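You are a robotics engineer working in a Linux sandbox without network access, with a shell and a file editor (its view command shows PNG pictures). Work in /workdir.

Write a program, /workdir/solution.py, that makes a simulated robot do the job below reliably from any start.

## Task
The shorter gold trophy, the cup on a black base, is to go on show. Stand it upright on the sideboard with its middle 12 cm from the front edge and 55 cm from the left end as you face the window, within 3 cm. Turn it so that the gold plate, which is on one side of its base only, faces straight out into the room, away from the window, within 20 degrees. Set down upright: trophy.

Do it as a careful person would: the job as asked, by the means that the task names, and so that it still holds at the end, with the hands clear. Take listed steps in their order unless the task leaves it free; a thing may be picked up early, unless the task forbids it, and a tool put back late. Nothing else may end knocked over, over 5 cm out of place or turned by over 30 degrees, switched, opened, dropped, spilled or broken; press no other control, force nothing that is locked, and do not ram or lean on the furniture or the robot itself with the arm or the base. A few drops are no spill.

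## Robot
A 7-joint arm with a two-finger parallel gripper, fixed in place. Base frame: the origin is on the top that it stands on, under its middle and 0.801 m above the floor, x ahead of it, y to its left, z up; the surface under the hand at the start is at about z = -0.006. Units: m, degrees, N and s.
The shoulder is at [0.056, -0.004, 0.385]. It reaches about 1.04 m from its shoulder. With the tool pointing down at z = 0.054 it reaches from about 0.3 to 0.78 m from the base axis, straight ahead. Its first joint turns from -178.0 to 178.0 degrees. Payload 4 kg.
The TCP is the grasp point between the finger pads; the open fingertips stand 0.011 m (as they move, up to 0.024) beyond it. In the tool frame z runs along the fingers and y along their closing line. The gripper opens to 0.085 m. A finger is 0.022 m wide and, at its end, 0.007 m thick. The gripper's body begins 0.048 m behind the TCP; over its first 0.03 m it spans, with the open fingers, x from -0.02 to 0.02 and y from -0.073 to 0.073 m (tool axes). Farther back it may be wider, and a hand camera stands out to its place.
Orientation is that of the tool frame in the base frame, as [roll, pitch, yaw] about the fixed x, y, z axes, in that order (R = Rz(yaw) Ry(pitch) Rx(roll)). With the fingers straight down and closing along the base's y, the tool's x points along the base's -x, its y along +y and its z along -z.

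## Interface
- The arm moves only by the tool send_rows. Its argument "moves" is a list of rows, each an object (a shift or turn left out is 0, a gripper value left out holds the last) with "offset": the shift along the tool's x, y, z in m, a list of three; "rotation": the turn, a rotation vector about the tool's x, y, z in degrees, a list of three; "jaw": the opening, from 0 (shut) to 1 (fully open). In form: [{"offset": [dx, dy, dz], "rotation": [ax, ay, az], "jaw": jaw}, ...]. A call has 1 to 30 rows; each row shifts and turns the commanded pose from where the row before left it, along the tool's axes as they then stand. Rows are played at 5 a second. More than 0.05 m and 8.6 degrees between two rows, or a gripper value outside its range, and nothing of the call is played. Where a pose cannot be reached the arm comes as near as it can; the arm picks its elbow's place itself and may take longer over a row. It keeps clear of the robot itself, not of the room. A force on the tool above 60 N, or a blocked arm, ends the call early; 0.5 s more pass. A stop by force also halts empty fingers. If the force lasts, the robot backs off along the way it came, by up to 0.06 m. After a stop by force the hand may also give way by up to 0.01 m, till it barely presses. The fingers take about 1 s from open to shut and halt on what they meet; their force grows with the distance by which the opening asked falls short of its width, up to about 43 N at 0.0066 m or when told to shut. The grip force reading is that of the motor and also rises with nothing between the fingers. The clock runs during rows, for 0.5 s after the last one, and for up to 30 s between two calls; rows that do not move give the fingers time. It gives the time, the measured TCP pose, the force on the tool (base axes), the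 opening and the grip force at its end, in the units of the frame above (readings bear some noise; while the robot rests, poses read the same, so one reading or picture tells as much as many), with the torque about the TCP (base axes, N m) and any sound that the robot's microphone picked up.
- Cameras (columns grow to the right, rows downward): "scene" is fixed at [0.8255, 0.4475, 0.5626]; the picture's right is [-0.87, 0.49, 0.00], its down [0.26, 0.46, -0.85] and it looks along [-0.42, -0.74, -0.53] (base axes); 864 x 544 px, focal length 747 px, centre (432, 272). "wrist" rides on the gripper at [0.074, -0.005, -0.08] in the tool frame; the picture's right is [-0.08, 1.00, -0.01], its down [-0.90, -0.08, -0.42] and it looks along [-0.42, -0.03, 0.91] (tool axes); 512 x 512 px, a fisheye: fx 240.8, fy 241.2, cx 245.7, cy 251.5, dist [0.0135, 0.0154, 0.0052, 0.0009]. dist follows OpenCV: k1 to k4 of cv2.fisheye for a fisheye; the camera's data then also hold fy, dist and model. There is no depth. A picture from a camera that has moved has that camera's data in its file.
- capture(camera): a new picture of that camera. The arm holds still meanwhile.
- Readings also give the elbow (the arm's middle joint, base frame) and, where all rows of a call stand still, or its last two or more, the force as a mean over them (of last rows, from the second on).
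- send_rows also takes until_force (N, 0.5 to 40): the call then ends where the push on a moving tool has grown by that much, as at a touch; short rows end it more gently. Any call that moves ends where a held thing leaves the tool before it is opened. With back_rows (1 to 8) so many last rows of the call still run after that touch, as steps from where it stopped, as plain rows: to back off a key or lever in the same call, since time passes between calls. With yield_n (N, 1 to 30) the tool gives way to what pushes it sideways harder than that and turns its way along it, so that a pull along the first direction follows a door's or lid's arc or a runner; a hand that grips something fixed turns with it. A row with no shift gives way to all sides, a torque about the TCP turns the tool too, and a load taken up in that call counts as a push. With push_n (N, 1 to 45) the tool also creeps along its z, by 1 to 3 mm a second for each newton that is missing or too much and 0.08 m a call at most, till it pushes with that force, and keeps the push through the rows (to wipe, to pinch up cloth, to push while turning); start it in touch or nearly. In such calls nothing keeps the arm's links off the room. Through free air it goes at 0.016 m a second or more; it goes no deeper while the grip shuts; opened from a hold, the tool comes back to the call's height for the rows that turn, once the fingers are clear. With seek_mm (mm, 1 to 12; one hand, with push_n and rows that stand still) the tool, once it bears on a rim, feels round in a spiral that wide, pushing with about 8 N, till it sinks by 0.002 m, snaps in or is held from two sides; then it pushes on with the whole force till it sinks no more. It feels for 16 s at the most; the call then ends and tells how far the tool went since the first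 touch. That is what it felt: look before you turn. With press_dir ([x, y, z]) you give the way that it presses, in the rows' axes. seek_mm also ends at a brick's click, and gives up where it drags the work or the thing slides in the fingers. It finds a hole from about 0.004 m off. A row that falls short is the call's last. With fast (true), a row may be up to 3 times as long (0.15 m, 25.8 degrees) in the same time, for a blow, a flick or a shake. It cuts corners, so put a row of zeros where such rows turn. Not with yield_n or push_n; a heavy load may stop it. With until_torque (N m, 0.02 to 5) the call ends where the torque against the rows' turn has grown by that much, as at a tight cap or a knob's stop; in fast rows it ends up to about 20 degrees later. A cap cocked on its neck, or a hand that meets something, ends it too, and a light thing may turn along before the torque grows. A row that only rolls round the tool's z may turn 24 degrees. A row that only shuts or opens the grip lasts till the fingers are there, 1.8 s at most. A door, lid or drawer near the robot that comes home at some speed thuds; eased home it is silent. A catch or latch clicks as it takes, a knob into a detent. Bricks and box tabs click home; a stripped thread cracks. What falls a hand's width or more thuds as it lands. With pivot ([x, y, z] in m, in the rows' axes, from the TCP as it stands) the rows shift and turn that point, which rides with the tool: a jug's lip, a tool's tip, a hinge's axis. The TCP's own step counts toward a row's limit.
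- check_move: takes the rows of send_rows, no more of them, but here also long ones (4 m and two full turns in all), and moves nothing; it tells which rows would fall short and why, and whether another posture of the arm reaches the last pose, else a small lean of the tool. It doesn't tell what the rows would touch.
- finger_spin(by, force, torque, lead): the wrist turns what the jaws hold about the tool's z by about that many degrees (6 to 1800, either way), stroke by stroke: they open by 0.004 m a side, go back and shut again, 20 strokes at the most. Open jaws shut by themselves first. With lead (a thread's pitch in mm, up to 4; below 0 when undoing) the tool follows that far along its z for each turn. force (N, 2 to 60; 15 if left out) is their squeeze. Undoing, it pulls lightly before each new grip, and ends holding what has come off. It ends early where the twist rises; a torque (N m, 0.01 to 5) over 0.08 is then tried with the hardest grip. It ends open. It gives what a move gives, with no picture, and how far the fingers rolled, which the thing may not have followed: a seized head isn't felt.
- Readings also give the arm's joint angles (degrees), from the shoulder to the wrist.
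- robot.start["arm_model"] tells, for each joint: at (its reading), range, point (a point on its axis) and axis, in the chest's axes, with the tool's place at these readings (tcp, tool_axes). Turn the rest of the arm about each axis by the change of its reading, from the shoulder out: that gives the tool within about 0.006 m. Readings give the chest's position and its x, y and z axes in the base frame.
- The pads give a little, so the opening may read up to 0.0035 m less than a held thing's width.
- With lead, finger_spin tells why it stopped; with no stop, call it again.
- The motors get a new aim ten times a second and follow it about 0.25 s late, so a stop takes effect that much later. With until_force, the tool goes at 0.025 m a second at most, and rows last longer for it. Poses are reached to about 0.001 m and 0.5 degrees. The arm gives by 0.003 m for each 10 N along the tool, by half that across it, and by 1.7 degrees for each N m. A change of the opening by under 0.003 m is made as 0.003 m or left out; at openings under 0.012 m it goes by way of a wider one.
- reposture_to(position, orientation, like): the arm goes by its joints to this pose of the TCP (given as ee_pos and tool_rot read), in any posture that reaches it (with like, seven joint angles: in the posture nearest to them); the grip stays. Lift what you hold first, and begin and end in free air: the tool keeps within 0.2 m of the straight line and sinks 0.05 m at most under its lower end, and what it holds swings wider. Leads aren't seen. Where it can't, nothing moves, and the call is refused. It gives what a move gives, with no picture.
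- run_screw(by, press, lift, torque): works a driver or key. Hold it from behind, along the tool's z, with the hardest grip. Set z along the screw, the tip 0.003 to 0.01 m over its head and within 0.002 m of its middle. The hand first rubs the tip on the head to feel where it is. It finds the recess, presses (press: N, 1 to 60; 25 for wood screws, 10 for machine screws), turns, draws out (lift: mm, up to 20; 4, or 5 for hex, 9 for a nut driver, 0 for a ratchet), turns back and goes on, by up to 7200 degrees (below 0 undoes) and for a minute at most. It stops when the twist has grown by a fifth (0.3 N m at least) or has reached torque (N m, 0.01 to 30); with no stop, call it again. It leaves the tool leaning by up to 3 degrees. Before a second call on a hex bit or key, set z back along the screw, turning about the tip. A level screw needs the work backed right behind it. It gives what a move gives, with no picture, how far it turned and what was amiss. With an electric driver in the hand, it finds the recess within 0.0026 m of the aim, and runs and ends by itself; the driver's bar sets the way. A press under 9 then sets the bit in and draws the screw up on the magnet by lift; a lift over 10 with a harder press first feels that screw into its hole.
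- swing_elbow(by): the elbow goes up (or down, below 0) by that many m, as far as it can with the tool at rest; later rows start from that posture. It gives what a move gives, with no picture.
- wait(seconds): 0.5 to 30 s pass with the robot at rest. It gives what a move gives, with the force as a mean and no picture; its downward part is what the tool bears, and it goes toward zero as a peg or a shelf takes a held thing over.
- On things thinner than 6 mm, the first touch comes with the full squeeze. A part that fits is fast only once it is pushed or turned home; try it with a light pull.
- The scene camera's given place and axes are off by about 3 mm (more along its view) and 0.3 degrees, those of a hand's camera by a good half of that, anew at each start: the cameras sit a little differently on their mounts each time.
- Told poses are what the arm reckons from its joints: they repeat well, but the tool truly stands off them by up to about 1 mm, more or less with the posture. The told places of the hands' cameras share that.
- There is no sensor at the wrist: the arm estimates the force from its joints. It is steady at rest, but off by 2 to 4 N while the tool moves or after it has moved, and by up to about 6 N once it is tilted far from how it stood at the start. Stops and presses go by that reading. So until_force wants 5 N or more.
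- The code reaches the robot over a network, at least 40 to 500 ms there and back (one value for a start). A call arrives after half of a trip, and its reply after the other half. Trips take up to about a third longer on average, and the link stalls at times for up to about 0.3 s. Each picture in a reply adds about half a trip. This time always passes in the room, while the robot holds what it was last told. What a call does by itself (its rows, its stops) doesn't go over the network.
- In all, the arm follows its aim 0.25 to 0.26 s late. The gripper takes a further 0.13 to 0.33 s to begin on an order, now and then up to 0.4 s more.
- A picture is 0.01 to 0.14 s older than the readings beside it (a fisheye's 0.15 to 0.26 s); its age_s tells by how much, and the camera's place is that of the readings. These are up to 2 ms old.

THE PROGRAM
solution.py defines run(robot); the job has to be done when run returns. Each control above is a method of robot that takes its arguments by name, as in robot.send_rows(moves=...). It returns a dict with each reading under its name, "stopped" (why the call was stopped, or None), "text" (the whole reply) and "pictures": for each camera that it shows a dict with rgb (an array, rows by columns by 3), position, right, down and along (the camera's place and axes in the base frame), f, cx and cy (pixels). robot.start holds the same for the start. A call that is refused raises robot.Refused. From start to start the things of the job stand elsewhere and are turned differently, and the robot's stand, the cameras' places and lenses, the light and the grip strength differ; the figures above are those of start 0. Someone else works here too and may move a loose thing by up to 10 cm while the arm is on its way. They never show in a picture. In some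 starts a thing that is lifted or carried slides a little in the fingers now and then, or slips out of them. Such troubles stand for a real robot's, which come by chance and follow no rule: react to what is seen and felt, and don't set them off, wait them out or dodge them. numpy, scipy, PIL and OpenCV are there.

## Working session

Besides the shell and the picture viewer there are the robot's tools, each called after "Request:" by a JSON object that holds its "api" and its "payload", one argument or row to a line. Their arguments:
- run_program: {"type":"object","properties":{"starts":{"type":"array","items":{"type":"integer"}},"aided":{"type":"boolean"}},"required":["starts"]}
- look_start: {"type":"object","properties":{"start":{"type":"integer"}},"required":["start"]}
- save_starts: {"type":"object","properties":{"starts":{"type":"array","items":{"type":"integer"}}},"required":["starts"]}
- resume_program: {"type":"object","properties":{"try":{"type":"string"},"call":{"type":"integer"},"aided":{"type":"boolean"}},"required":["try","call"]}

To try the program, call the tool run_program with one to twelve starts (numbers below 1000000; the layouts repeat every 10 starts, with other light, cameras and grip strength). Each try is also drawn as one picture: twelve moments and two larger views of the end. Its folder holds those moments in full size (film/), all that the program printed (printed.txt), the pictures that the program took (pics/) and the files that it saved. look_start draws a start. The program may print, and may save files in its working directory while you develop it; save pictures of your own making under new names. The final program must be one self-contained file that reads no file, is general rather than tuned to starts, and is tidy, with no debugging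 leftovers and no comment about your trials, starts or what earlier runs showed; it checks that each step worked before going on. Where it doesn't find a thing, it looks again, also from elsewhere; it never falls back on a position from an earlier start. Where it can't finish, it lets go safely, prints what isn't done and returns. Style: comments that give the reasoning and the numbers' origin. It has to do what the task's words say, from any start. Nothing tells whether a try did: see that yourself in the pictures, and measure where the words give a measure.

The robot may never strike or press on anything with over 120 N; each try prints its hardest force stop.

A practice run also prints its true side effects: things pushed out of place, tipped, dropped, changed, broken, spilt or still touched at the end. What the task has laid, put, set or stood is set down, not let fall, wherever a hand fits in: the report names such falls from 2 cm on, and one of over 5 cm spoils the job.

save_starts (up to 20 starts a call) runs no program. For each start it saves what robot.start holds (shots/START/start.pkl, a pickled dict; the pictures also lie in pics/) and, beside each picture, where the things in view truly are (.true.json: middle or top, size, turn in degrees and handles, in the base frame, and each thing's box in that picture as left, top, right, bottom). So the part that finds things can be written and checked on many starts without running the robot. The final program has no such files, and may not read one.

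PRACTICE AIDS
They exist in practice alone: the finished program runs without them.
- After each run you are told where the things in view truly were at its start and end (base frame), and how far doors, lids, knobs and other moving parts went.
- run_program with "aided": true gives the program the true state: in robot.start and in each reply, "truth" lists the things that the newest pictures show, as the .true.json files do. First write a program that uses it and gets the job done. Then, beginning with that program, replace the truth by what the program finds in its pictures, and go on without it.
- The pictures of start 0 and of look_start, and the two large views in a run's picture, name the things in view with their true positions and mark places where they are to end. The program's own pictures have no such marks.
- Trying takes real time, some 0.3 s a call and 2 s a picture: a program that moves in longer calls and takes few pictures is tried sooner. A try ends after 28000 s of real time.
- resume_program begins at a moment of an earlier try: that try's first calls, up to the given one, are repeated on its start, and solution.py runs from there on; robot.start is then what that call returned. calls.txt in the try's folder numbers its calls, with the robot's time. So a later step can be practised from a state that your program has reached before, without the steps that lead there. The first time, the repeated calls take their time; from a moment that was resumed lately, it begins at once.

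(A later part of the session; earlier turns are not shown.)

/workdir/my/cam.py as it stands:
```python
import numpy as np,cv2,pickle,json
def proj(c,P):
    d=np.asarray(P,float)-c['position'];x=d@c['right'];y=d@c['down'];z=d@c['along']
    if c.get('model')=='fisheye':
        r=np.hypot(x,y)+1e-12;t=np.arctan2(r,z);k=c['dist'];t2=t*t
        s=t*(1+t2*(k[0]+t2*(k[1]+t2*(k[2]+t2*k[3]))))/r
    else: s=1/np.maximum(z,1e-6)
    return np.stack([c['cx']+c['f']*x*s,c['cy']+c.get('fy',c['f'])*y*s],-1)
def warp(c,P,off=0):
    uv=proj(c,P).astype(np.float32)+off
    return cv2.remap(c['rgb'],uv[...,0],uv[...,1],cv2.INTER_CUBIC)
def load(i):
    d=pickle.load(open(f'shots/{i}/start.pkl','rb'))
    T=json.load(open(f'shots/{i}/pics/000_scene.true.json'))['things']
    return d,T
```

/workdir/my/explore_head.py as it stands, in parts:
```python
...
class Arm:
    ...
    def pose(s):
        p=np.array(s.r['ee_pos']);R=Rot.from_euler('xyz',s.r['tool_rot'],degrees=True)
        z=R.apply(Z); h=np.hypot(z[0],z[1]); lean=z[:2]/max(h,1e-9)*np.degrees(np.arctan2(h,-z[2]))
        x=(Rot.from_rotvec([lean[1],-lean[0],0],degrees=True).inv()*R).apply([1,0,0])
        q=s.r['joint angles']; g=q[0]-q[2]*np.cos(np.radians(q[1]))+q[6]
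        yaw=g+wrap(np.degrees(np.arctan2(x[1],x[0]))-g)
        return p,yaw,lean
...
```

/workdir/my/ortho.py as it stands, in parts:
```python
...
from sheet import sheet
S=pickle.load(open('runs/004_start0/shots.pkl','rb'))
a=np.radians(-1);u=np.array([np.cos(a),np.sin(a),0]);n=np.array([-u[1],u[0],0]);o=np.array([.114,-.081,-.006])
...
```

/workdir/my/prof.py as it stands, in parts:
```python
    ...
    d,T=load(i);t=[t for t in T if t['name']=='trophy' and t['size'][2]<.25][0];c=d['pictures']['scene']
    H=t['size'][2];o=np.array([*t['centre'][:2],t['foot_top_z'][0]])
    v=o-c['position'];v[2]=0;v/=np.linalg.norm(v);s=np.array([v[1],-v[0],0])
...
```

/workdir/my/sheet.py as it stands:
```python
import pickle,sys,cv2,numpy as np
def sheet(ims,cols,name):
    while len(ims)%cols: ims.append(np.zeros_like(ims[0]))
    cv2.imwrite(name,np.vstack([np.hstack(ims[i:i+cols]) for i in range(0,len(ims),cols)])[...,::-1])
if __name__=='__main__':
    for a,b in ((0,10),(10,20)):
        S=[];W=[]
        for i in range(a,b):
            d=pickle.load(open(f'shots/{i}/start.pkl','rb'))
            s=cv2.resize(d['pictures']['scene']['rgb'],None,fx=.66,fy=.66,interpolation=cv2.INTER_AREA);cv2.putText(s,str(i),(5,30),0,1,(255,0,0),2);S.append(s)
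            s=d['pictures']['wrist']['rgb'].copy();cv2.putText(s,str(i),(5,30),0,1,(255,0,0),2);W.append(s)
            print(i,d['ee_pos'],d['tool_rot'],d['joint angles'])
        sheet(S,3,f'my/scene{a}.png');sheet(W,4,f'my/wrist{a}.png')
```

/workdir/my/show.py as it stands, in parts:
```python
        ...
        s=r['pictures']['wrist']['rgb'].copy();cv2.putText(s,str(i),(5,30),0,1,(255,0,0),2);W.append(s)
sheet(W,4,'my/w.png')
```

View /workdir/my/p.png

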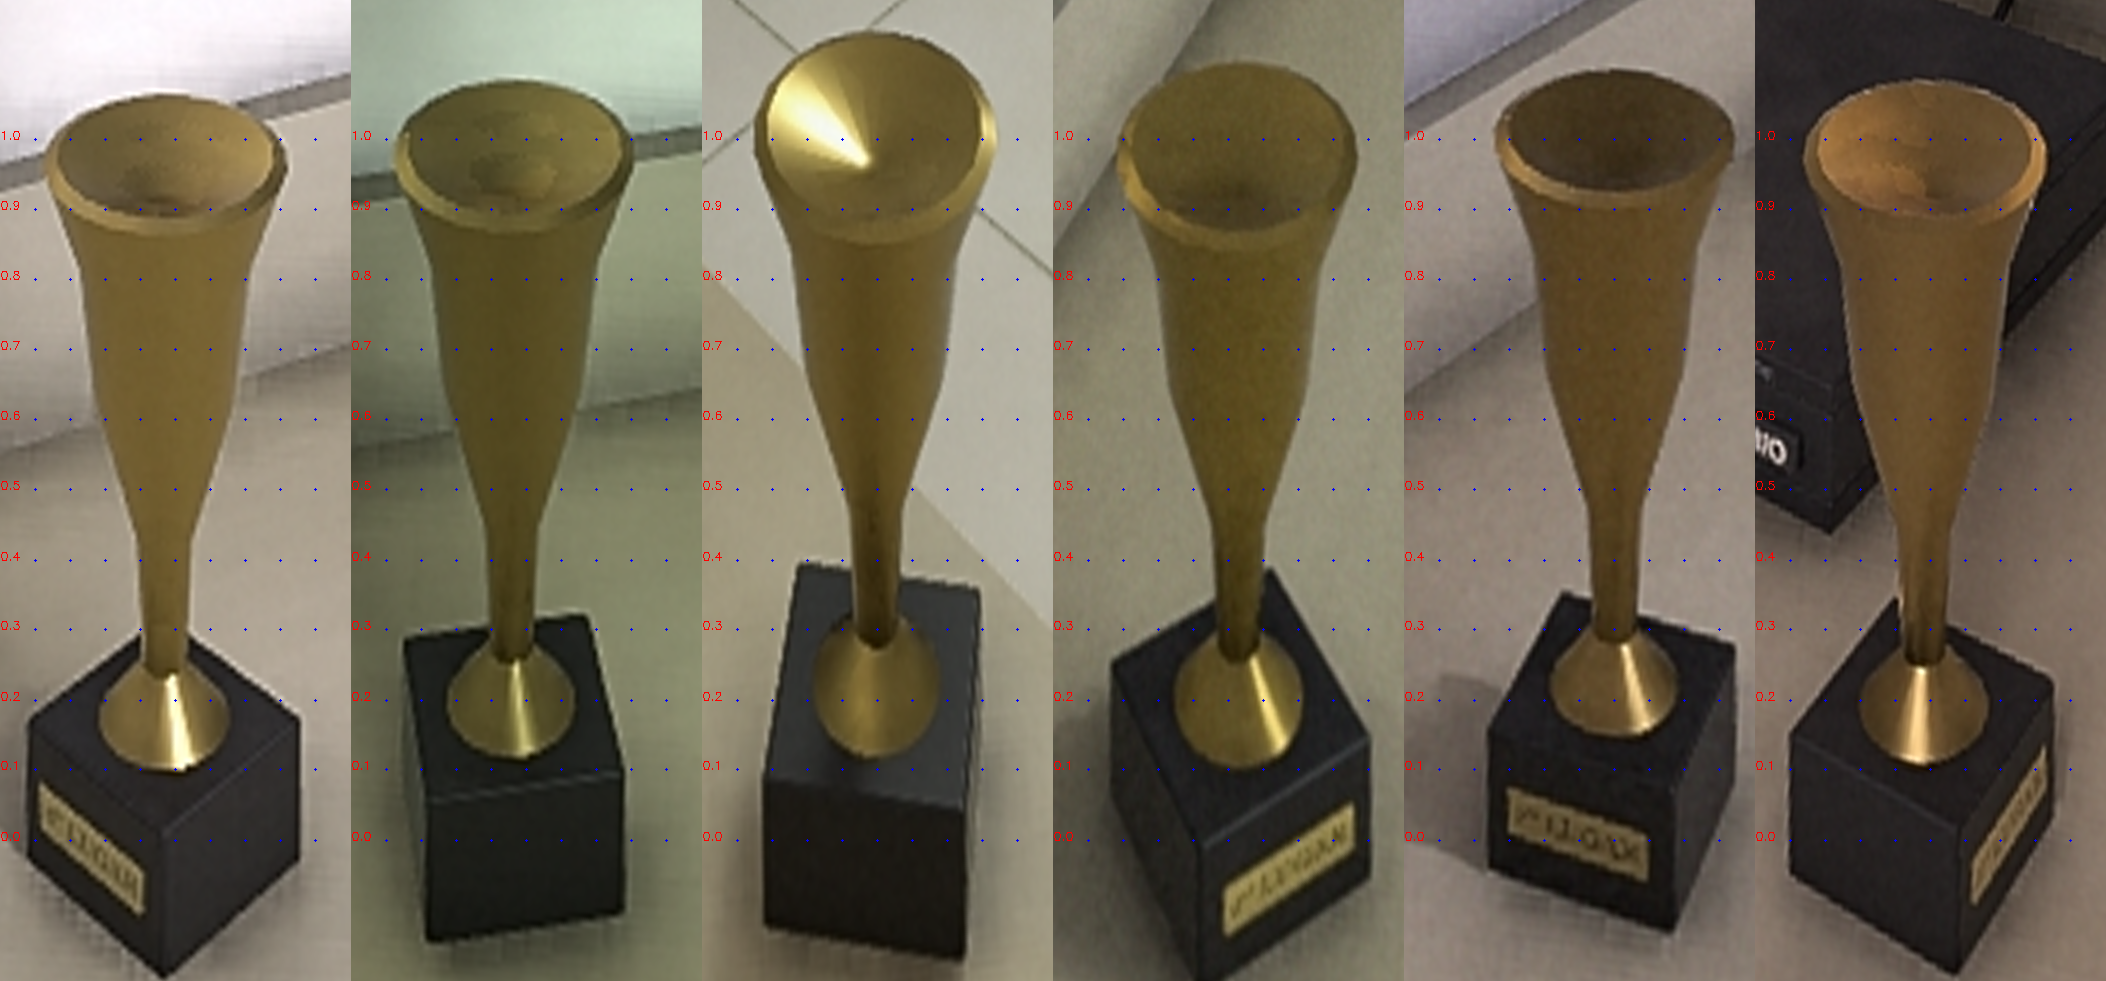

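View /workdir/my/o.png

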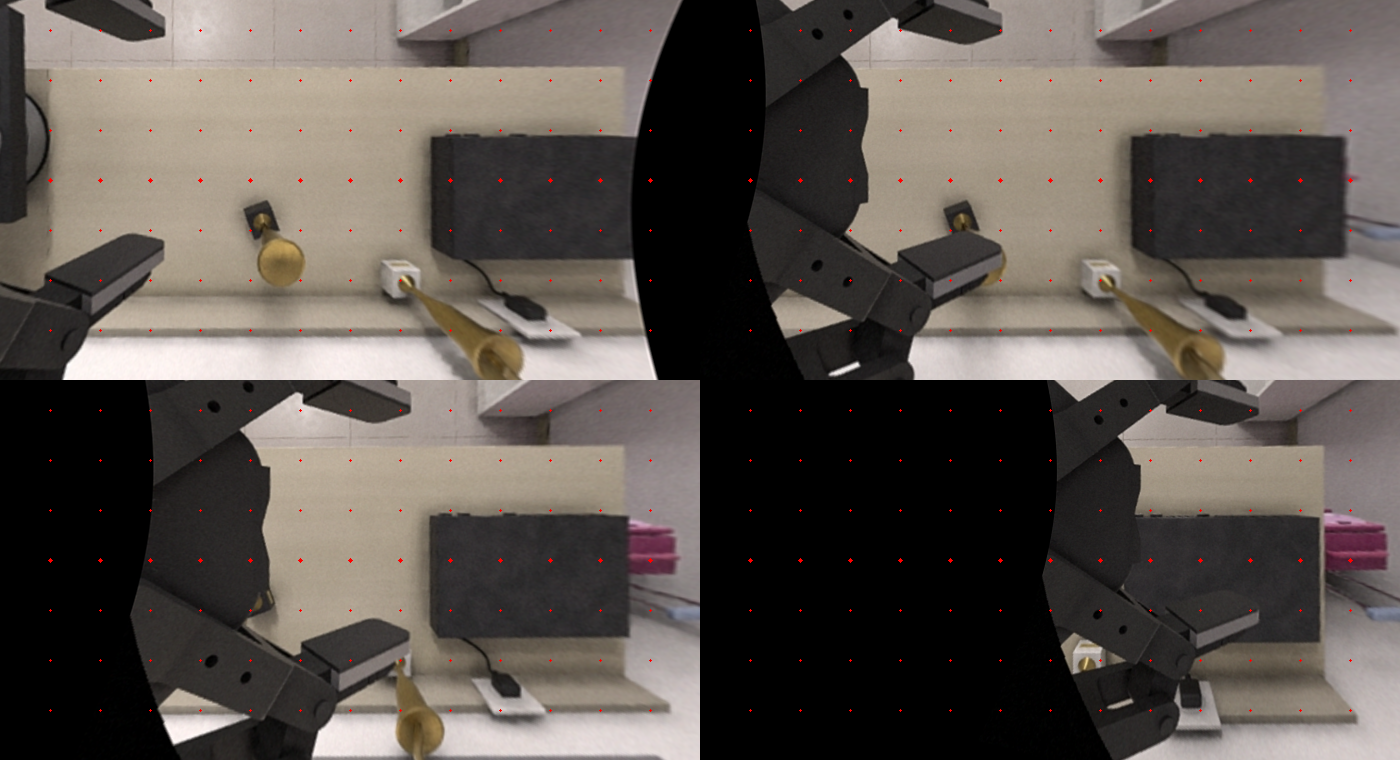

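```bash
cd /workdir; mkdir -p src; cat > src/a_vision.py <<'E'
"""Put the shorter gold trophy on show on the sideboard, its plate toward the room.

The hand camera measures the sideboard's front edge, left end and height, and
finds the trophy by fitting its outline. The hand takes the cup by the rim from
above, so that the base hangs under the grip and the wrist can turn it. It is
carried just clear of the top, set down by touch and checked in new pictures.

Units are metres, degrees and newtons, in the robot's base frame.
"""
import itertools

import cv2
import numpy as np
from scipy import ndimage
from scipy.optimize import least_squares
from scipy.spatial import cKDTree
from scipy.spatial.transform import Rotation

# The task's measures. Half of each tolerance is kept back for measuring error.
FROM_FRONT, FROM_END = 0.12, 0.55
PLACE_TOLERANCE, TURN_TOLERANCE = 0.015, 10.0

# From the sideboard's front edge to the upstand on the wall, read off pictures.
BOARD_DEPTH = 0.455

# The trophy's shape in parts of its height, read off pictures. Its size varies,
# so the height is fitted, beginning from these guesses.
HEIGHT_GUESSES = (0.175, 0.195, 0.215)
BASE_HALF, BASE_TOP = 0.138, 0.195
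RIM_LEVEL, RIM_RADIUS = 0.98, 0.174
CUP_LEVELS = (BASE_TOP, 0.28, 0.46, 0.63, 0.83, RIM_LEVEL, 1.0)
CUP_RADII = (0.092, 0.032, 0.038, 0.095, 0.118, RIM_RADIUS, 0.157)
PLATE_HALF_WIDTH, PLATE_HALF_HEIGHT = 0.10, 0.04
# A cylinder that holds the taller trophy with its flame, and that cup's height.
TALL_RADIUS, TALL_HEIGHT, TALL_CUP = 0.04, 0.36, 0.22

UP = np.array([0.0, 0.0, 1.0])


class CannotFinish(Exception):
    """The job cannot go on; the message says why."""


# ------------------------------------------------------------------ geometry

def wrap(angle, period=360.0):
    """The equivalent angle nearest to zero."""
    return (angle + period / 2) % period - period / 2


def level(angle):
    """Level unit vector(s) with the given bearing."""
    a = np.radians(angle)
    return np.stack([np.cos(a), np.sin(a), np.zeros_like(a)], -1)


def bearing(vector):
    return np.degrees(np.arctan2(vector[..., 1], vector[..., 0]))


def length(vector):
    return np.linalg.norm(vector, axis=-1)


def unit(vector):
    return vector / np.maximum(length(vector), 1e-12)[..., None]


def ramp(value, zero, one):
    """A soft threshold."""
    return np.clip((value - zero) / (one - zero), 0.0, 1.0)


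def combinations(*ranges):
    """Every combination of the ranges' values, one to a row."""
    return np.stack(np.meshgrid(*ranges, indexing="ij"), -1).reshape(-1, len(ranges)).astype(float)


# A pose is [x, y, z, heading, tilt_x, tilt_y]: a turn about the vertical, then a
# tilt given as a level rotation vector. Headings are not wrapped, so the way from
# one pose to another says which way round to turn. A trophy's pose is that of the
# middle of its underside, and has its height as a seventh number.
X, Y, Z, HEADING, TILT_X, TILT_Y, HEIGHT = range(7)


def axes_of(pose):
    """Rotation matrices of one pose or of an array of poses."""
    flat = np.reshape(pose, (-1, np.shape(pose)[-1]))
    tilt = Rotation.from_rotvec(np.c_[flat[:, [TILT_X, TILT_Y]], np.zeros(len(flat))], degrees=True)
    turn = Rotation.from_rotvec(np.outer(flat[:, HEADING], UP), degrees=True)
    return (tilt * turn).as_matrix().reshape(np.shape(pose)[:-1] + (3, 3))


def pose_of(position, axes, heading_near):
    """The pose with these axes whose heading is nearest to `heading_near`."""
    hinge = np.cross(UP, axes[:, 2])
    tilt = unit(hinge) * np.degrees(np.arctan2(length(hinge), axes[2, 2]))
    heading = bearing(Rotation.from_rotvec(-tilt, degrees=True).apply(axes[:, 0]))
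    return np.r_[position, heading_near + wrap(heading - heading_near), tilt[:2]]


def tool_axes(pose):
    """An untilted hand points down, with its camera on the side of its heading."""
    return axes_of(pose) * [1, -1, -1]


# ------------------------------------------------------------------ pictures

class View:
    """A picture with its camera model and the colour measures used on it."""

    def __init__(self, picture, hand=None, opening=None):
        self.lens = picture
        self.origin = np.array(picture["position"], float)
        self.axes = np.array([picture[k] for k in ("right", "down", "along")], float).T
        rgb = cv2.GaussianBlur(np.asarray(picture["rgb"], np.float32), (0, 0), 0.6)
        self.usable = np.ones(rgb.shape[:2], np.uint8)
        if hand is not None:
            self.mask_hand(hand, opening)
        inside = self.usable > 0
        # Ratios, taken against the picture's own middle values, cancel exposure and
        # colour cast. The 10 added keeps the grain of black things from looking coloured.
        self.light = rgb.mean(2) / np.median(rgb.mean(2)[inside])
        self.yellow = np.log((rgb[..., :2].mean(2) + 10) / (rgb[..., 2] + 10))
        self.yellow -= np.percentile(self.yellow[inside], 70)
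        self.gold = ramp(self.yellow, 0.12, 0.36)
        self.black = ramp(self.light, 0.7, 0.45) * (1 - self.gold)

    def mask_hand(self, hand, opening):
        """Leave out the fisheye's dark border, beyond 63 degrees, and the gripper."""
        border = self.pixels(level(np.arange(0, 360, 5)) * np.tan(np.radians(63)) + UP)
        self.usable[:] = 0
        cv2.fillConvexPoly(self.usable, np.int32(border.round()), 1)
        half = opening / 2
        tip = 0.013 + 0.35 * (0.085 - opening)  # the tips advance as they shut
        # Boxes in the tool frame as half depth, y range and z range: pad, knuckle, link, body.
        boxes = [(0.013, (half - 0.002, half + 0.014), (-0.03, tip)),
                 (0.021, (half - 0.003, half + 0.032), (-0.05, tip - 0.037)),
                 (0.021, (half - 0.016, 0.075), (-0.075, -0.04)),
                 (0.038, (0.0, 0.075), (-0.09, -0.058))]
        for (depth, ys, zs), side in itertools.product(boxes, (1, -1)):
            box = combinations(np.linspace(-depth, depth, 3), side * np.linspace(*ys, 5), np.linspace(*zs, 5))
            corners = self.project(hand[:3] + box @ tool_axes(hand).T)
            cv2.fillConvexPoly(self.usable, cv2.convexHull(np.int32(corners.round())), 0)

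    def pixels(self, local):
        """Pixels of points that are given in the camera's own axes."""
        lens = self.lens
        if lens.get("model") == "fisheye":
            off_axis = np.maximum(length(local[..., :2]), 1e-9)
            angle = np.arctan2(off_axis, local[..., 2])
            scale = angle * np.polyval([*lens["dist"][::-1], 1.0], angle ** 2) / off_axis
        else:
            scale = 1 / np.maximum(local[..., 2], 1e-6)
        focal = [lens["f"], lens.get("fy", lens["f"])]
        return local[..., :2] * scale[..., None] * focal + [lens["cx"] - 0.5, lens["cy"] - 0.5]

    def project(self, points):
        return self.pixels((points - self.origin) @ self.axes)

    def sample(self, image, pixels):
        """Values of `image` at the pixels; NaN where the picture shows nothing of use."""
        where = [pixels[..., 1], pixels[..., 0]]
        seen = ndimage.map_coordinates(self.usable, where, order=0)
        return np.where(seen, ndimage.map_coordinates(image, where, order=1), np.nan)

    def read(self, image, points):
        return self.sample(image, self.project(points))


def known_mean(values, axis=-1, at_least=0.5):
    """Mean of the values that are not NaN; 0 where too small a share is known."""
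    known = np.isfinite(values)
    mean = np.nansum(values, axis) / np.maximum(known.sum(axis), 1)
    return np.where(known.mean(axis) >= at_least, mean, 0.0)


# ------------------------------------------------------------- the sideboard

class Board:
    """The sideboard's top: `along` runs to its left end and `out` into the room."""

    def __init__(self, heading, front=0.0, end=0.0, top=0.0):
        self.heading, self.front, self.end, self.top = heading, front, end, top
        self.along, self.out = level(heading), level(heading + 90)

    def point(self, ahead, behind_front, above=0.0):
        """The point `ahead` of the robot along the sideboard and so far behind its edge."""
        return (np.multiply.outer(ahead, self.along) + (self.top + above) * UP
                + np.multiply.outer(self.front - behind_front, self.out))

    def behind_front(self, points):
        return self.front - points @ self.out

    def goal(self):
        return self.point(self.end - FROM_END, FROM_FRONT)


def room_heading(views):
    """The bearing, up to quarter turns, shared by sideboard, window and floor tiles.

    Level lines keep their bearing when a picture is laid onto a level plane.
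    """
    votes = np.zeros(180)
    steps = np.arange(-1.6, 1.6, 0.005)
    for view in views:
        plane = view.origin + combinations(steps, steps, [-1.0])
        flat = np.log(view.read(view.light, plane).reshape(len(steps), -1) + 0.1)
        dx, dy = (ndimage.gaussian_filter(flat, 1.5, order=order) for order in ((1, 0), (0, 1)))
        known = np.isfinite(dx + dy)
        votes += np.histogram(np.degrees(np.arctan2(dy, dx))[known] % 90, 180, (0, 90),
                              weights=ramp(np.hypot(dx, dy)[known], 0.004, 0.03))[0]
    return (np.argmax(ndimage.gaussian_filter1d(votes, 2, mode="wrap")) + 0.5) / 2


def top_edge(view, starts, outward, reach):
    """Points of the straight edge at which the top ends, going `outward` from `starts`.

    The wood is yellower than floor and wall. Shadows hardly change that, and gold
    and black things are left out. Returns no points if there is no such edge.
    """
    pitch = 0.002
    steps = np.arange(0.0, reach, pitch)
    plane = starts[:, None] + steps[:, None] * outward
    yellow = view.read(view.yellow, plane)
    yellow[view.read(ndimage.maximum_filter(view.gold + (view.light < 0.4), 3), plane) > 0.6] = np.nan

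    def fall(cells):
        padded = np.pad(yellow, ((0, 0), (cells, cells)), constant_values=np.nan)
        window = np.lib.stride_tricks.sliding_window_view(padded, 2 * cells + 1, axis=1)
        return known_mean(window[..., :cells] - window[..., :cells:-1])

    # A vote among slightly slanted lines finds the edge; capping each vote lets a
    # long faint edge win over a short strong one.
    wide, narrow = fall(20), fall(5)
    votes = np.clip(wide, -0.08, 0.08) + np.clip(narrow, -0.08, 0.08)
    rows = np.arange(len(starts))[:, None]
    offsets = length(starts - starts[0])[:, None] / pitch
    lines = np.concatenate([np.arange(len(steps)) + np.int32(np.round(slant * (offsets - offsets.mean())))
                            for slant in np.linspace(-0.06, 0.06, 25)], axis=1).clip(0, len(steps) - 1)
    line = lines[:, [np.argmax(votes[rows, lines].mean(0))]]
    near = (line + np.arange(-7, 8)).clip(0, len(steps) - 1)
    peak = narrow[rows, near].max(1)
    weight = np.maximum(narrow[rows, near] - 0.5 * peak[:, None], 1e-9)
    found = (peak > 0.025) & (wide[rows, line][:, 0] > 0.025)
    points = starts + np.outer((weight * steps[near]).sum(1) / weight.sum(1), outward)
    return points[found] if found.mean() > 0.3 else points[:0]


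def front_points(view, board):
    """The robot stands on the top, so the front edge is sought outward from its own line."""
    starts = np.outer(np.arange(0.25, 1.0, 0.005), board.along) - 0.02 * board.out + board.top * UP
    return top_edge(view, starts, board.out, BOARD_DEPTH)


def end_points(view, board):
    """The left end is sought in the bare strip along the front edge."""
    return top_edge(view, board.point(0.75, np.arange(0.015, 0.105, 0.002)), board.along, 0.85)


def fit_board(views, rough):
    """The Board that explains the edges in all views, or None if they do not agree on one.

    Seen from different places, the edges coincide only at the top's true height.
    """
    fronts = [(view.origin, front_points(view, rough)) for view in views]
    ends = [(view.origin, end_points(view, rough)) for view in views]

    def misses(sightings, normal, offset, top):
        """For each view, the angles (rad) by which its edge points miss the edge."""
        return [unit(points - eye) @ unit((eye[Z] - top) * normal + (offset - eye @ normal) * UP)
                for eye, points in sightings if len(points)]

    def both_misses(values):
        board = Board(*values)
        return misses(fronts, board.out, board.front, board.top), misses(ends, board.along, board.end, board.top)

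    best, most = None, 0
    for _, points in ends:
        if len(points):
            guess = [rough.heading, rough.front, np.median(points @ rough.along), rough.top]
            values = least_squares(lambda v: np.concatenate(sum(both_misses(v), [])), guess,
                                   loss="cauchy", f_scale=0.004, x_scale=[100, 1, 1, 1]).x
            # A view agrees within 0.009 rad, two pixels. The top is within about 1 cm of z = 0.
            agreeing = [sum(np.median(np.abs(m)) < 0.009 for m in edge) for edge in both_misses(values)]
            if min(agreeing) >= 2 and abs(values[3]) < 0.025 and sum(agreeing) > most:
                best, most = Board(*values), sum(agreeing)
    return best


def low_obstacles(views, board):
    """Points of the top under black things wider than the trophy's base, like the disc player."""
    ahead, behind = np.meshgrid(np.arange(0.0, board.end, 0.01), np.arange(0.0, BOARD_DEPTH, 0.01))
    plane = board.point(ahead, behind)
    black = np.fmin.reduce([view.read(view.black, plane) for view in views]) > 0.5
    return plane[ndimage.binary_opening(black, np.ones((10, 10)))]


# -------------------------------------------------------------- the trophies

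def cup_likeness(view, feet, height):
    """How gold a cup standing at each of `feet` looks, and how black its base, from 0 to 1."""
    toward = bearing(view.origin - feet)[:, None]

    def ring(image, radius, height_share, angles):
        points = feet[:, None] + height * (radius * level(toward + angles) + height_share * UP)
        return known_mean(view.read(image, points))

    axis = feet[:, None] + height * np.outer(np.linspace(0.22, 0.95, 12), UP)
    gold = (known_mean(view.read(view.gold, axis), at_least=0.6)
            * (1 + ring(view.gold, 0.12, RIM_LEVEL, np.arange(0, 360, 45))) / 2
            * (1 - 0.5 * ring(view.gold, 0.22, RIM_LEVEL, np.arange(90, 271, 45)))
            * (1 - 0.8 * ring(view.gold, 0.15, 0.3, np.array([-90, -60, 60, 90]))))
    return gold, ring(view.black, 0.12, 0.16, np.arange(-100, 101, 20))


def behind_or_before_cup(eye, points):
    """Whether the lines of sight through the points meet the cup (trophy's axes and units)."""
    levels = np.union1d(np.linspace(BASE_TOP, 1.0, 50), CUP_LEVELS)
    rays = points - eye
    crossing = eye[:2] + rays[:, None, :2] * ((levels - eye[Z]) / (rays[:, [Z]] - 1e-9))[..., None]
    return (length(crossing) < np.interp(levels, CUP_LEVELS, CUP_RADII)).any(1)


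def outline(eye):
    """The trophy's outline from `eye`: points, tangents, outward directions and which are gold."""
    parts = []
    for angle in np.arange(0, 360, 10):
        for share, radius in zip(CUP_LEVELS[-2:], CUP_RADII[-2:]):
            parts.append((radius * level(angle) + share * UP, level(angle + 90), level(angle), True))
    for share in np.linspace(0.32, 0.92, 13):
        radius, above = np.interp([share, share + 0.001], CUP_LEVELS, CUP_RADII)
        flare = (above - radius) / 0.001
        # A line of sight grazes a cone at this cosine of the angle round from the eye.
        grazing = (radius + flare * (eye[Z] - share)) / max(length(eye[:2]), 1e-9)
        for side in (1, -1) if abs(grazing) < 1 else ():
            out = level(bearing(eye) + side * np.degrees(np.arccos(grazing)))
            parts.append((radius * out + share * UP, flare * out + UP, out, True))
    middle, half = BASE_TOP / 2 * UP, np.array([BASE_HALF, BASE_HALF, BASE_TOP / 2])
    for shown, hidden in itertools.permutations(np.r_[np.eye(3), -np.eye(3)], 2):
        edge = middle + (shown + hidden) * half
        if shown @ hidden == 0 and shown @ (eye - edge) > 0 > hidden @ (eye - edge):
            tangent = np.cross(shown, hidden)
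            parts += [(edge + share * tangent * half, tangent, unit(shown + hidden), False)
                      for share in np.linspace(-0.8, 0.8, 4 if tangent[Z] else 10)]
    points, tangents, outward, gold = (np.array(column) for column in zip(*parts))
    across = unit(np.cross(points - eye, tangents))
    across *= np.sign((across * outward).sum(1))[:, None]
    free = ~behind_or_before_cup(eye, points + 0.003 * across) & ~behind_or_before_cup(eye, points + 0.02 * across)
    free &= gold | ~behind_or_before_cup(eye, points - 0.02 * across)
    return points[free], tangents[free], across[free], gold[free]


def on_trophy(trophy, points):
    """Base-frame places of points that are given in the trophy's axes and units."""
    return trophy[:3] + trophy[HEIGHT] * points @ axes_of(trophy).T


def eye_from(trophy, view):
    return (view.origin - trophy[:3]) @ axes_of(trophy) / trophy[HEIGHT]


STANDING = [X, Y, HEADING, HEIGHT]         # upright on the known top, of unknown size
HELD = [X, Y, Z, HEADING, TILT_X, TILT_Y]  # of known size, free in the air


def fit_trophy(view, guess, free):
    """Draw the outline onto the picture's edges by changing the `free` numbers of the pose.

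    Returns the pose, and the shares of the cup's and the base's outline that lie on edges.
    """
    trophy = np.array(guess, float)
    nudges = np.diag([0.001, 0.001, 0.001, 1.0, 0.3, 0.3, 0.001])[free]
    for search in (0.012, 0.009, 0.007, 0.005, 0.004, 0.003, 0.003):
        points, tangents, outward, gold = outline(eye_from(trophy, view))
        pixels = view.project(on_trophy(trophy, points))
        normals = unit(view.project(on_trophy(trophy, points + 0.01 * tangents)) - pixels)[:, ::-1] * [1, -1]
        shift = view.project(on_trophy(trophy, points + search / trophy[HEIGHT] * outward)) - pixels
        reach = (shift * normals).sum(1)
        normals *= np.sign(reach)[:, None]
        offsets = np.outer(np.maximum(np.abs(reach), 2.5), np.linspace(-1, 1, 41))

        def beside(image, distance):
            return view.sample(image, pixels[:, None] + (offsets + distance)[..., None] * normals[:, None])

        # The cup ends where the yellow falls, the base where the black gives way to light.
        cup_edge = (beside(view.yellow, -1) - beside(view.yellow, 1)) * beside(view.gold, -2) * (1 - beside(view.gold, 3))
        base_edge = (beside(view.light, 1) - beside(view.light, -1)) * beside(view.black, -2) * (1 - beside(view.gold, 2))
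        strength = np.where(gold[:, None], cup_edge, base_edge)
        seen = np.isfinite(strength[:, 20])
        strength = np.nan_to_num(strength) * (1 - 0.4 * np.linspace(-1, 1, 41) ** 2)
        miss = offsets[np.arange(len(points)), strength.argmax(1)]
        found = seen & (strength.max(1) > 0.06)
        if found.sum() < 15:
            return trophy, 0.0, 0.0
        slopes = np.stack([((view.project(on_trophy(trophy + nudge, points)) - pixels) * normals).sum(1)
                           for nudge in nudges], 1)
        step = np.zeros(len(free))
        for _ in range(4):
            weight = found / (1 + ((miss - slopes @ step) / (0.3 * offsets[:, -1])) ** 2)
            step = np.linalg.solve(slopes.T * weight @ slopes + 0.02 * np.eye(len(free)), slopes.T @ (weight * miss))
        trophy += step @ nudges
    on_edge = found & (np.abs(miss - slopes @ step) < 0.4 * offsets[:, -1])
    # A part that is mostly hidden counts as mostly unconfirmed.
    cup, base = (on_edge[part].sum() / max(seen[part].sum(), 0.7 * part.sum(), 1) for part in (gold, ~gold))
    return trophy, cup, base


def convincing(cup, base):
    """Less is asked of the base, whose outline is lost against the black disc player."""
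    return cup > 0.6 and base > 0.5


def find_trophy(view, top):
    """The pose (heading up to quarter turns) of the gold cup on a black base, or None."""
    steps = np.arange(-1.1, 1.1, 0.004)
    feet = combinations(steps, steps, [top])
    feet = feet[view.read(view.gold, feet + 0.23 * HEIGHT_GUESSES[1] * UP) > 0.3]
    if not len(feet):
        return None
    scores = np.array([np.prod(cup_likeness(view, feet, height), 0) for height in HEIGHT_GUESSES])
    fits = []
    for _ in range(3):
        size, place = np.unravel_index(scores.argmax(), scores.shape)
        if scores[size, place] < 0.2:
            break
        for heading in (0, 22, 45, 67):
            trophy, cup, base = fit_trophy(view, np.r_[feet[place], heading, 0, 0, HEIGHT_GUESSES[size]], STANDING)
            if convincing(cup, base) and 0.15 < trophy[HEIGHT] < 0.24:
                fits.append((cup + base, trophy))
        scores[:, length(feet - feet[place]) < 0.025] = 0
    return max(fits, key=lambda fit: fit[0])[1] if fits else None


def find_tall_trophy(view, board, short):
    """Where the gold cup on a light base stands, or None."""
    feet = board.point(*combinations(np.arange(0.2, board.end, 0.004), np.arange(0.0, BOARD_DEPTH, 0.004)).T)
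    feet = feet[view.read(view.gold, feet + 0.2 * TALL_CUP * UP) > 0.3]
    if short is not None:
        feet = feet[~behind_or_before_cup(eye_from(short, view),
                                          (feet + 0.2 * TALL_CUP * UP - short[:3]) @ axes_of(short) / short[HEIGHT])]
    if not len(feet):
        return None
    gold, black = cup_likeness(view, feet, TALL_CUP)
    # Under the true foot there is the base, and no more of the gold stem.
    scores = gold * (1 - black) * (1 - np.nan_to_num(view.read(view.gold, feet + 0.005 * UP), nan=1.0))
    return feet[scores.argmax()] if scores.max() > 0.5 else None


def plate_evidence(view, trophy):
    """For the base's sides at heading + 0, 90, 180, 270: up to +1 for the plate, to -1 for bare."""
    evidence = np.zeros(4)
    eye = eye_from(trophy, view)
    spots = combinations(np.linspace(-0.8, 0.8, 9) * PLATE_HALF_WIDTH, np.linspace(-0.6, 0.6, 3) * PLATE_HALF_HEIGHT)
    for side in range(4):
        normal, spans = level(90 * side), np.array([level(90 * side + 90), UP])
        middle = BASE_HALF * normal + BASE_TOP / 2 * UP
        corners = view.project(on_trophy(trophy, middle + combinations(
            [-PLATE_HALF_WIDTH, PLATE_HALF_WIDTH], [-PLATE_HALF_HEIGHT, PLATE_HALF_HEIGHT]) @ spans))
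        edges = corners[1:3] - corners[0]
        thickness = abs(np.linalg.det(edges)) / length(edges).max()
        # A plate under about three pixels thick blurs into what lies beside the base.
        if normal @ unit(eye - middle) > 0.2 and thickness > 2.5:
            black = view.read(view.black, on_trophy(trophy, middle + spots @ spans))
            evidence[side] = known_mean(1 - 2 * black, at_least=0.8) * ramp(thickness, 2.0, 4.0)
    return evidence
E
cat > my/t1.py <<'E'
import sys,time;sys.path[:0]=['my','src']
from a_vision import *
from cam import load
from sheet import sheet
def handpose(d):
    R=Rotation.from_euler('xyz',d['tool_rot'],degrees=True).as_matrix()
    return pose_of(d['ee_pos'],R*[1,-1,-1],0)
def report(v,t,tag):
    t0=time.time();f=find_trophy(v,t['foot_top_z'][0])
    if f is None: print(tag,'none');return
    _,c,b=fit_trophy(v,f,STANDING)
    ev=plate_evidence(v,f);k=int(round((t['yaw']-90-f[3])/90))%4
    print(tag,'dxy',np.round((f[:2]-t['centre'][:2])*1000,1),'dH %.1f dyaw %.1f'%((f[6]-t['size'][2])*1000,wrap(f[3]-t['yaw'],90)),'sup %.2f %.2f'%(c,b),np.roll(ev,-k).round(2),'%.1fs'%(time.time()-t0))
    return f
if __name__=='__main__':
  ims=[]
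  for i in range(20):
    d,T=load(i);t=[t for t in T if t['name']=='trophy' and t['size'][2]<.25][0]
    s=View(d['pictures']['scene']);w=View(d['pictures']['wrist'],handpose(d),d['width'])
    ref=[x['yaw']%90 for x in T if x is not t and 'yaw' in x]
    print(i,'heading',room_heading([s,w]),ref[:1])
    report(s,t,'  s');report(w,t,'  w')
    if i<8:
        im=d['pictures']['wrist']['rgb'].copy();im[w.usable==0,0]=150;ims.append(im)
  sheet(ims,4,'my/w.png')
  import pickle
  for i,r in enumerate(pickle.load(open('runs/004_start0/shots.pkl','rb'))):
    if 'wrist' in r['pictures']:
        report(View(r['pictures']['wrist'],handpose(r['state']),r['state']['width']),load(0)[1][0],i)
E
python3 my/t1.py
```

```text
0 heading 89.25 [89.0]
  s dxy [4.8 3.6] dH -1.0 dyaw 0.4 sup 0.89 1.00 [ 0.68 -1.    0.    0.  ] 0.5s
  w dxy [ 3.2 -0.6] dH 1.7 dyaw -0.0 sup 0.62 1.00 [ 0.  0. -1.  0.] 0.3s
1 heading 43.75 [44.0]
  s dxy [ -0.5 -10.2] dH -0.7 dyaw -0.5 sup 0.82 1.00 [ 0. -1.  0.  0.] 0.5s
  w dxy [2.  1.4] dH -1.4 dyaw 0.0 sup 0.93 1.00 [ 0.  0. -1.  0.] 0.5s
2 heading 40.25 []
  s dxy [3.7 1. ] dH -2.1 dyaw -0.7 sup 0.95 0.84 [ 0.  0.  0. -1.] 0.5s
  w none
3 heading 42.75 [43.0]
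  s dxy [-0.3  1.2] dH -4.2 dyaw -0.2 sup 0.98 0.79 [0. 0. 0. 0.] 0.5s
  w none
4 heading 47.25 []
  s dxy [ 2.7 -1.9] dH -0.7 dyaw -1.2 sup 0.80 0.91 [ 0. -1.  0.  0.] 0.5s
  w none
5 heading 45.25 []
  s dxy [-4.5  0.5] dH -1.1 dyaw -0.4 sup 0.93 0.98 [ 0.36  0.    0.   -1.  ] 0.5s
  w none
6 heading 44.25 [45.0]
  s dxy [6.4 4.8] dH -0.3 dyaw -0.1 sup 0.70 1.00 [ 0.98  0.    0.   -1.  ] 0.4s
  w dxy [-2.8  1.4] dH -2.2 dyaw 0.1 sup 0.88 0.79 [ 0.35 -1.    0.    0.  ] 0.5s
7 heading 5.75 [7.0]
  s dxy [-4.6  2.8] dH 0.6 dyaw 0.8 sup 0.91 0.98 [ 0. -1.  0.  0.] 0.5s
  w none
8 heading 43.75 [44.0]
  s dxy [-0.9 -0.5] dH -0.5 dyaw -0.2 sup 0.75 0.84 [ 0.78 -1.    0.    0.  ] 0.5s
  w none
9 heading 49.25 [49.0]
  s dxy [-2.9 -0.6] dH -1.6 dyaw 0.2 sup 0.95 1.00 [ 0.97  0.    0.   -1.  ] 0.5s
  w dxy [1.  0.9] dH 0.3 dyaw -0.3 sup 0.65 1.00 [ 0. -1.  0.  0.] 0.5s
10 heading 89.25 [89.0]
  s dxy [-10.3   3.3] dH -0.8 dyaw 0.0 sup 0.94 1.00 [ 0.76 -1.    0.    0.  ] 0.5s
  w none
11 heading 43.75 [44.0]
  s dxy [1.1 0.2] dH 1.1 dyaw -0.3 sup 0.90 1.00 [ 0. -1. -1.  0.] 0.5s
  w dxy [1.  1.1] dH -1.1 dyaw -0.2 sup 0.95 1.00 [ 0.  0. -1.  0.] 0.5s
12 heading 40.25 [41.0]
  s dxy [ 0.3 -5.6] dH 0.3 dyaw -0.9 sup 0.89 0.98 [ 0.42  0.    0.   -1.  ] 0.5s
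  w dxy [ 2.5 -1.4] dH -2.2 dyaw -0.5 sup 0.70 1.00 [ 0.   0.   0.  -0.4] 0.5s
13 heading 42.75 [43.0]
  s dxy [-1.7  1.7] dH -2.2 dyaw 0.7 sup 0.84 0.96 [0.99 0.   0.   0.  ] 0.5s
  w none
14 heading 47.25 [47.0]
  s dxy [0.8 2. ] dH -0.8 dyaw 0.4 sup 0.80 1.00 [ 0. -1. -1.  0.] 0.5s
  w dxy [1.8 3. ] dH -0.6 dyaw -0.7 sup 0.82 1.00 [ 0.  0. -1.  0.] 0.5s
15 heading 45.25 []
  s dxy [-0.5  1.8] dH -2.0 dyaw -0.2 sup 0.73 1.00 [ 0.77  0.    0.   -1.  ] 0.5s
  w none
16 heading 45.25 [45.0]
  s dxy [ 0.7 -6. ] dH -2.9 dyaw -0.0 sup 0.87 1.00 [ 0.  0.  0. -1.] 0.5s
  w none
17 heading 6.75 [7.0]
  s dxy [3.3 2. ] dH -1.8 dyaw -0.3 sup 0.74 1.00 [ 0. -1. -1.  0.] 0.5s
  w none
18 heading 44.25 [44.0]
  s dxy [-2.6  1.5] dH -0.5 dyaw -0.1 sup 0.80 1.00 [ 0.9 -1.   0.   0. ] 0.5s
  w dxy [0.5 0.1] dH -3.3 dyaw 0.4 sup 1.00 0.97 [0. 0. 0. 0.] 0.5s
19 heading 48.25 [48.0]
  s dxy [ 2.4 -3.5] dH -1.0 dyaw 0.2 sup 0.88 1.00 [ 0.91 -1.    0.    0.  ] 0.3s
  w dxy [-0.9  2.1] dH -0.1 dyaw 0.4 sup 0.77 0.85 [0. 0. 0. 0.] 0.4s
0 dxy [-1.3 -1.8] dH -1.5 dyaw -1.1 sup 0.79 1.00 [0. 0. 0. 0.] 0.5s
1 none
2 none
4 none
5 dxy [-1.7 -4.9] dH 0.1 dyaw -1.0 sup 0.66 0.89 [ 0. -1.  0.  0.] 0.5s
6 none
8 dxy [-0.4 -3.1] dH -0.4 dyaw 0.3 sup 0.75 0.90 [ 0.   -0.46  0.    0.  ] 0.4s
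9 dxy [-0.5 -2.8] dH -0.2 dyaw 1.7 sup 0.80 0.77 [0. 0. 0. 0.] 0.4s
10 none
12 none
14 none
15 none
```

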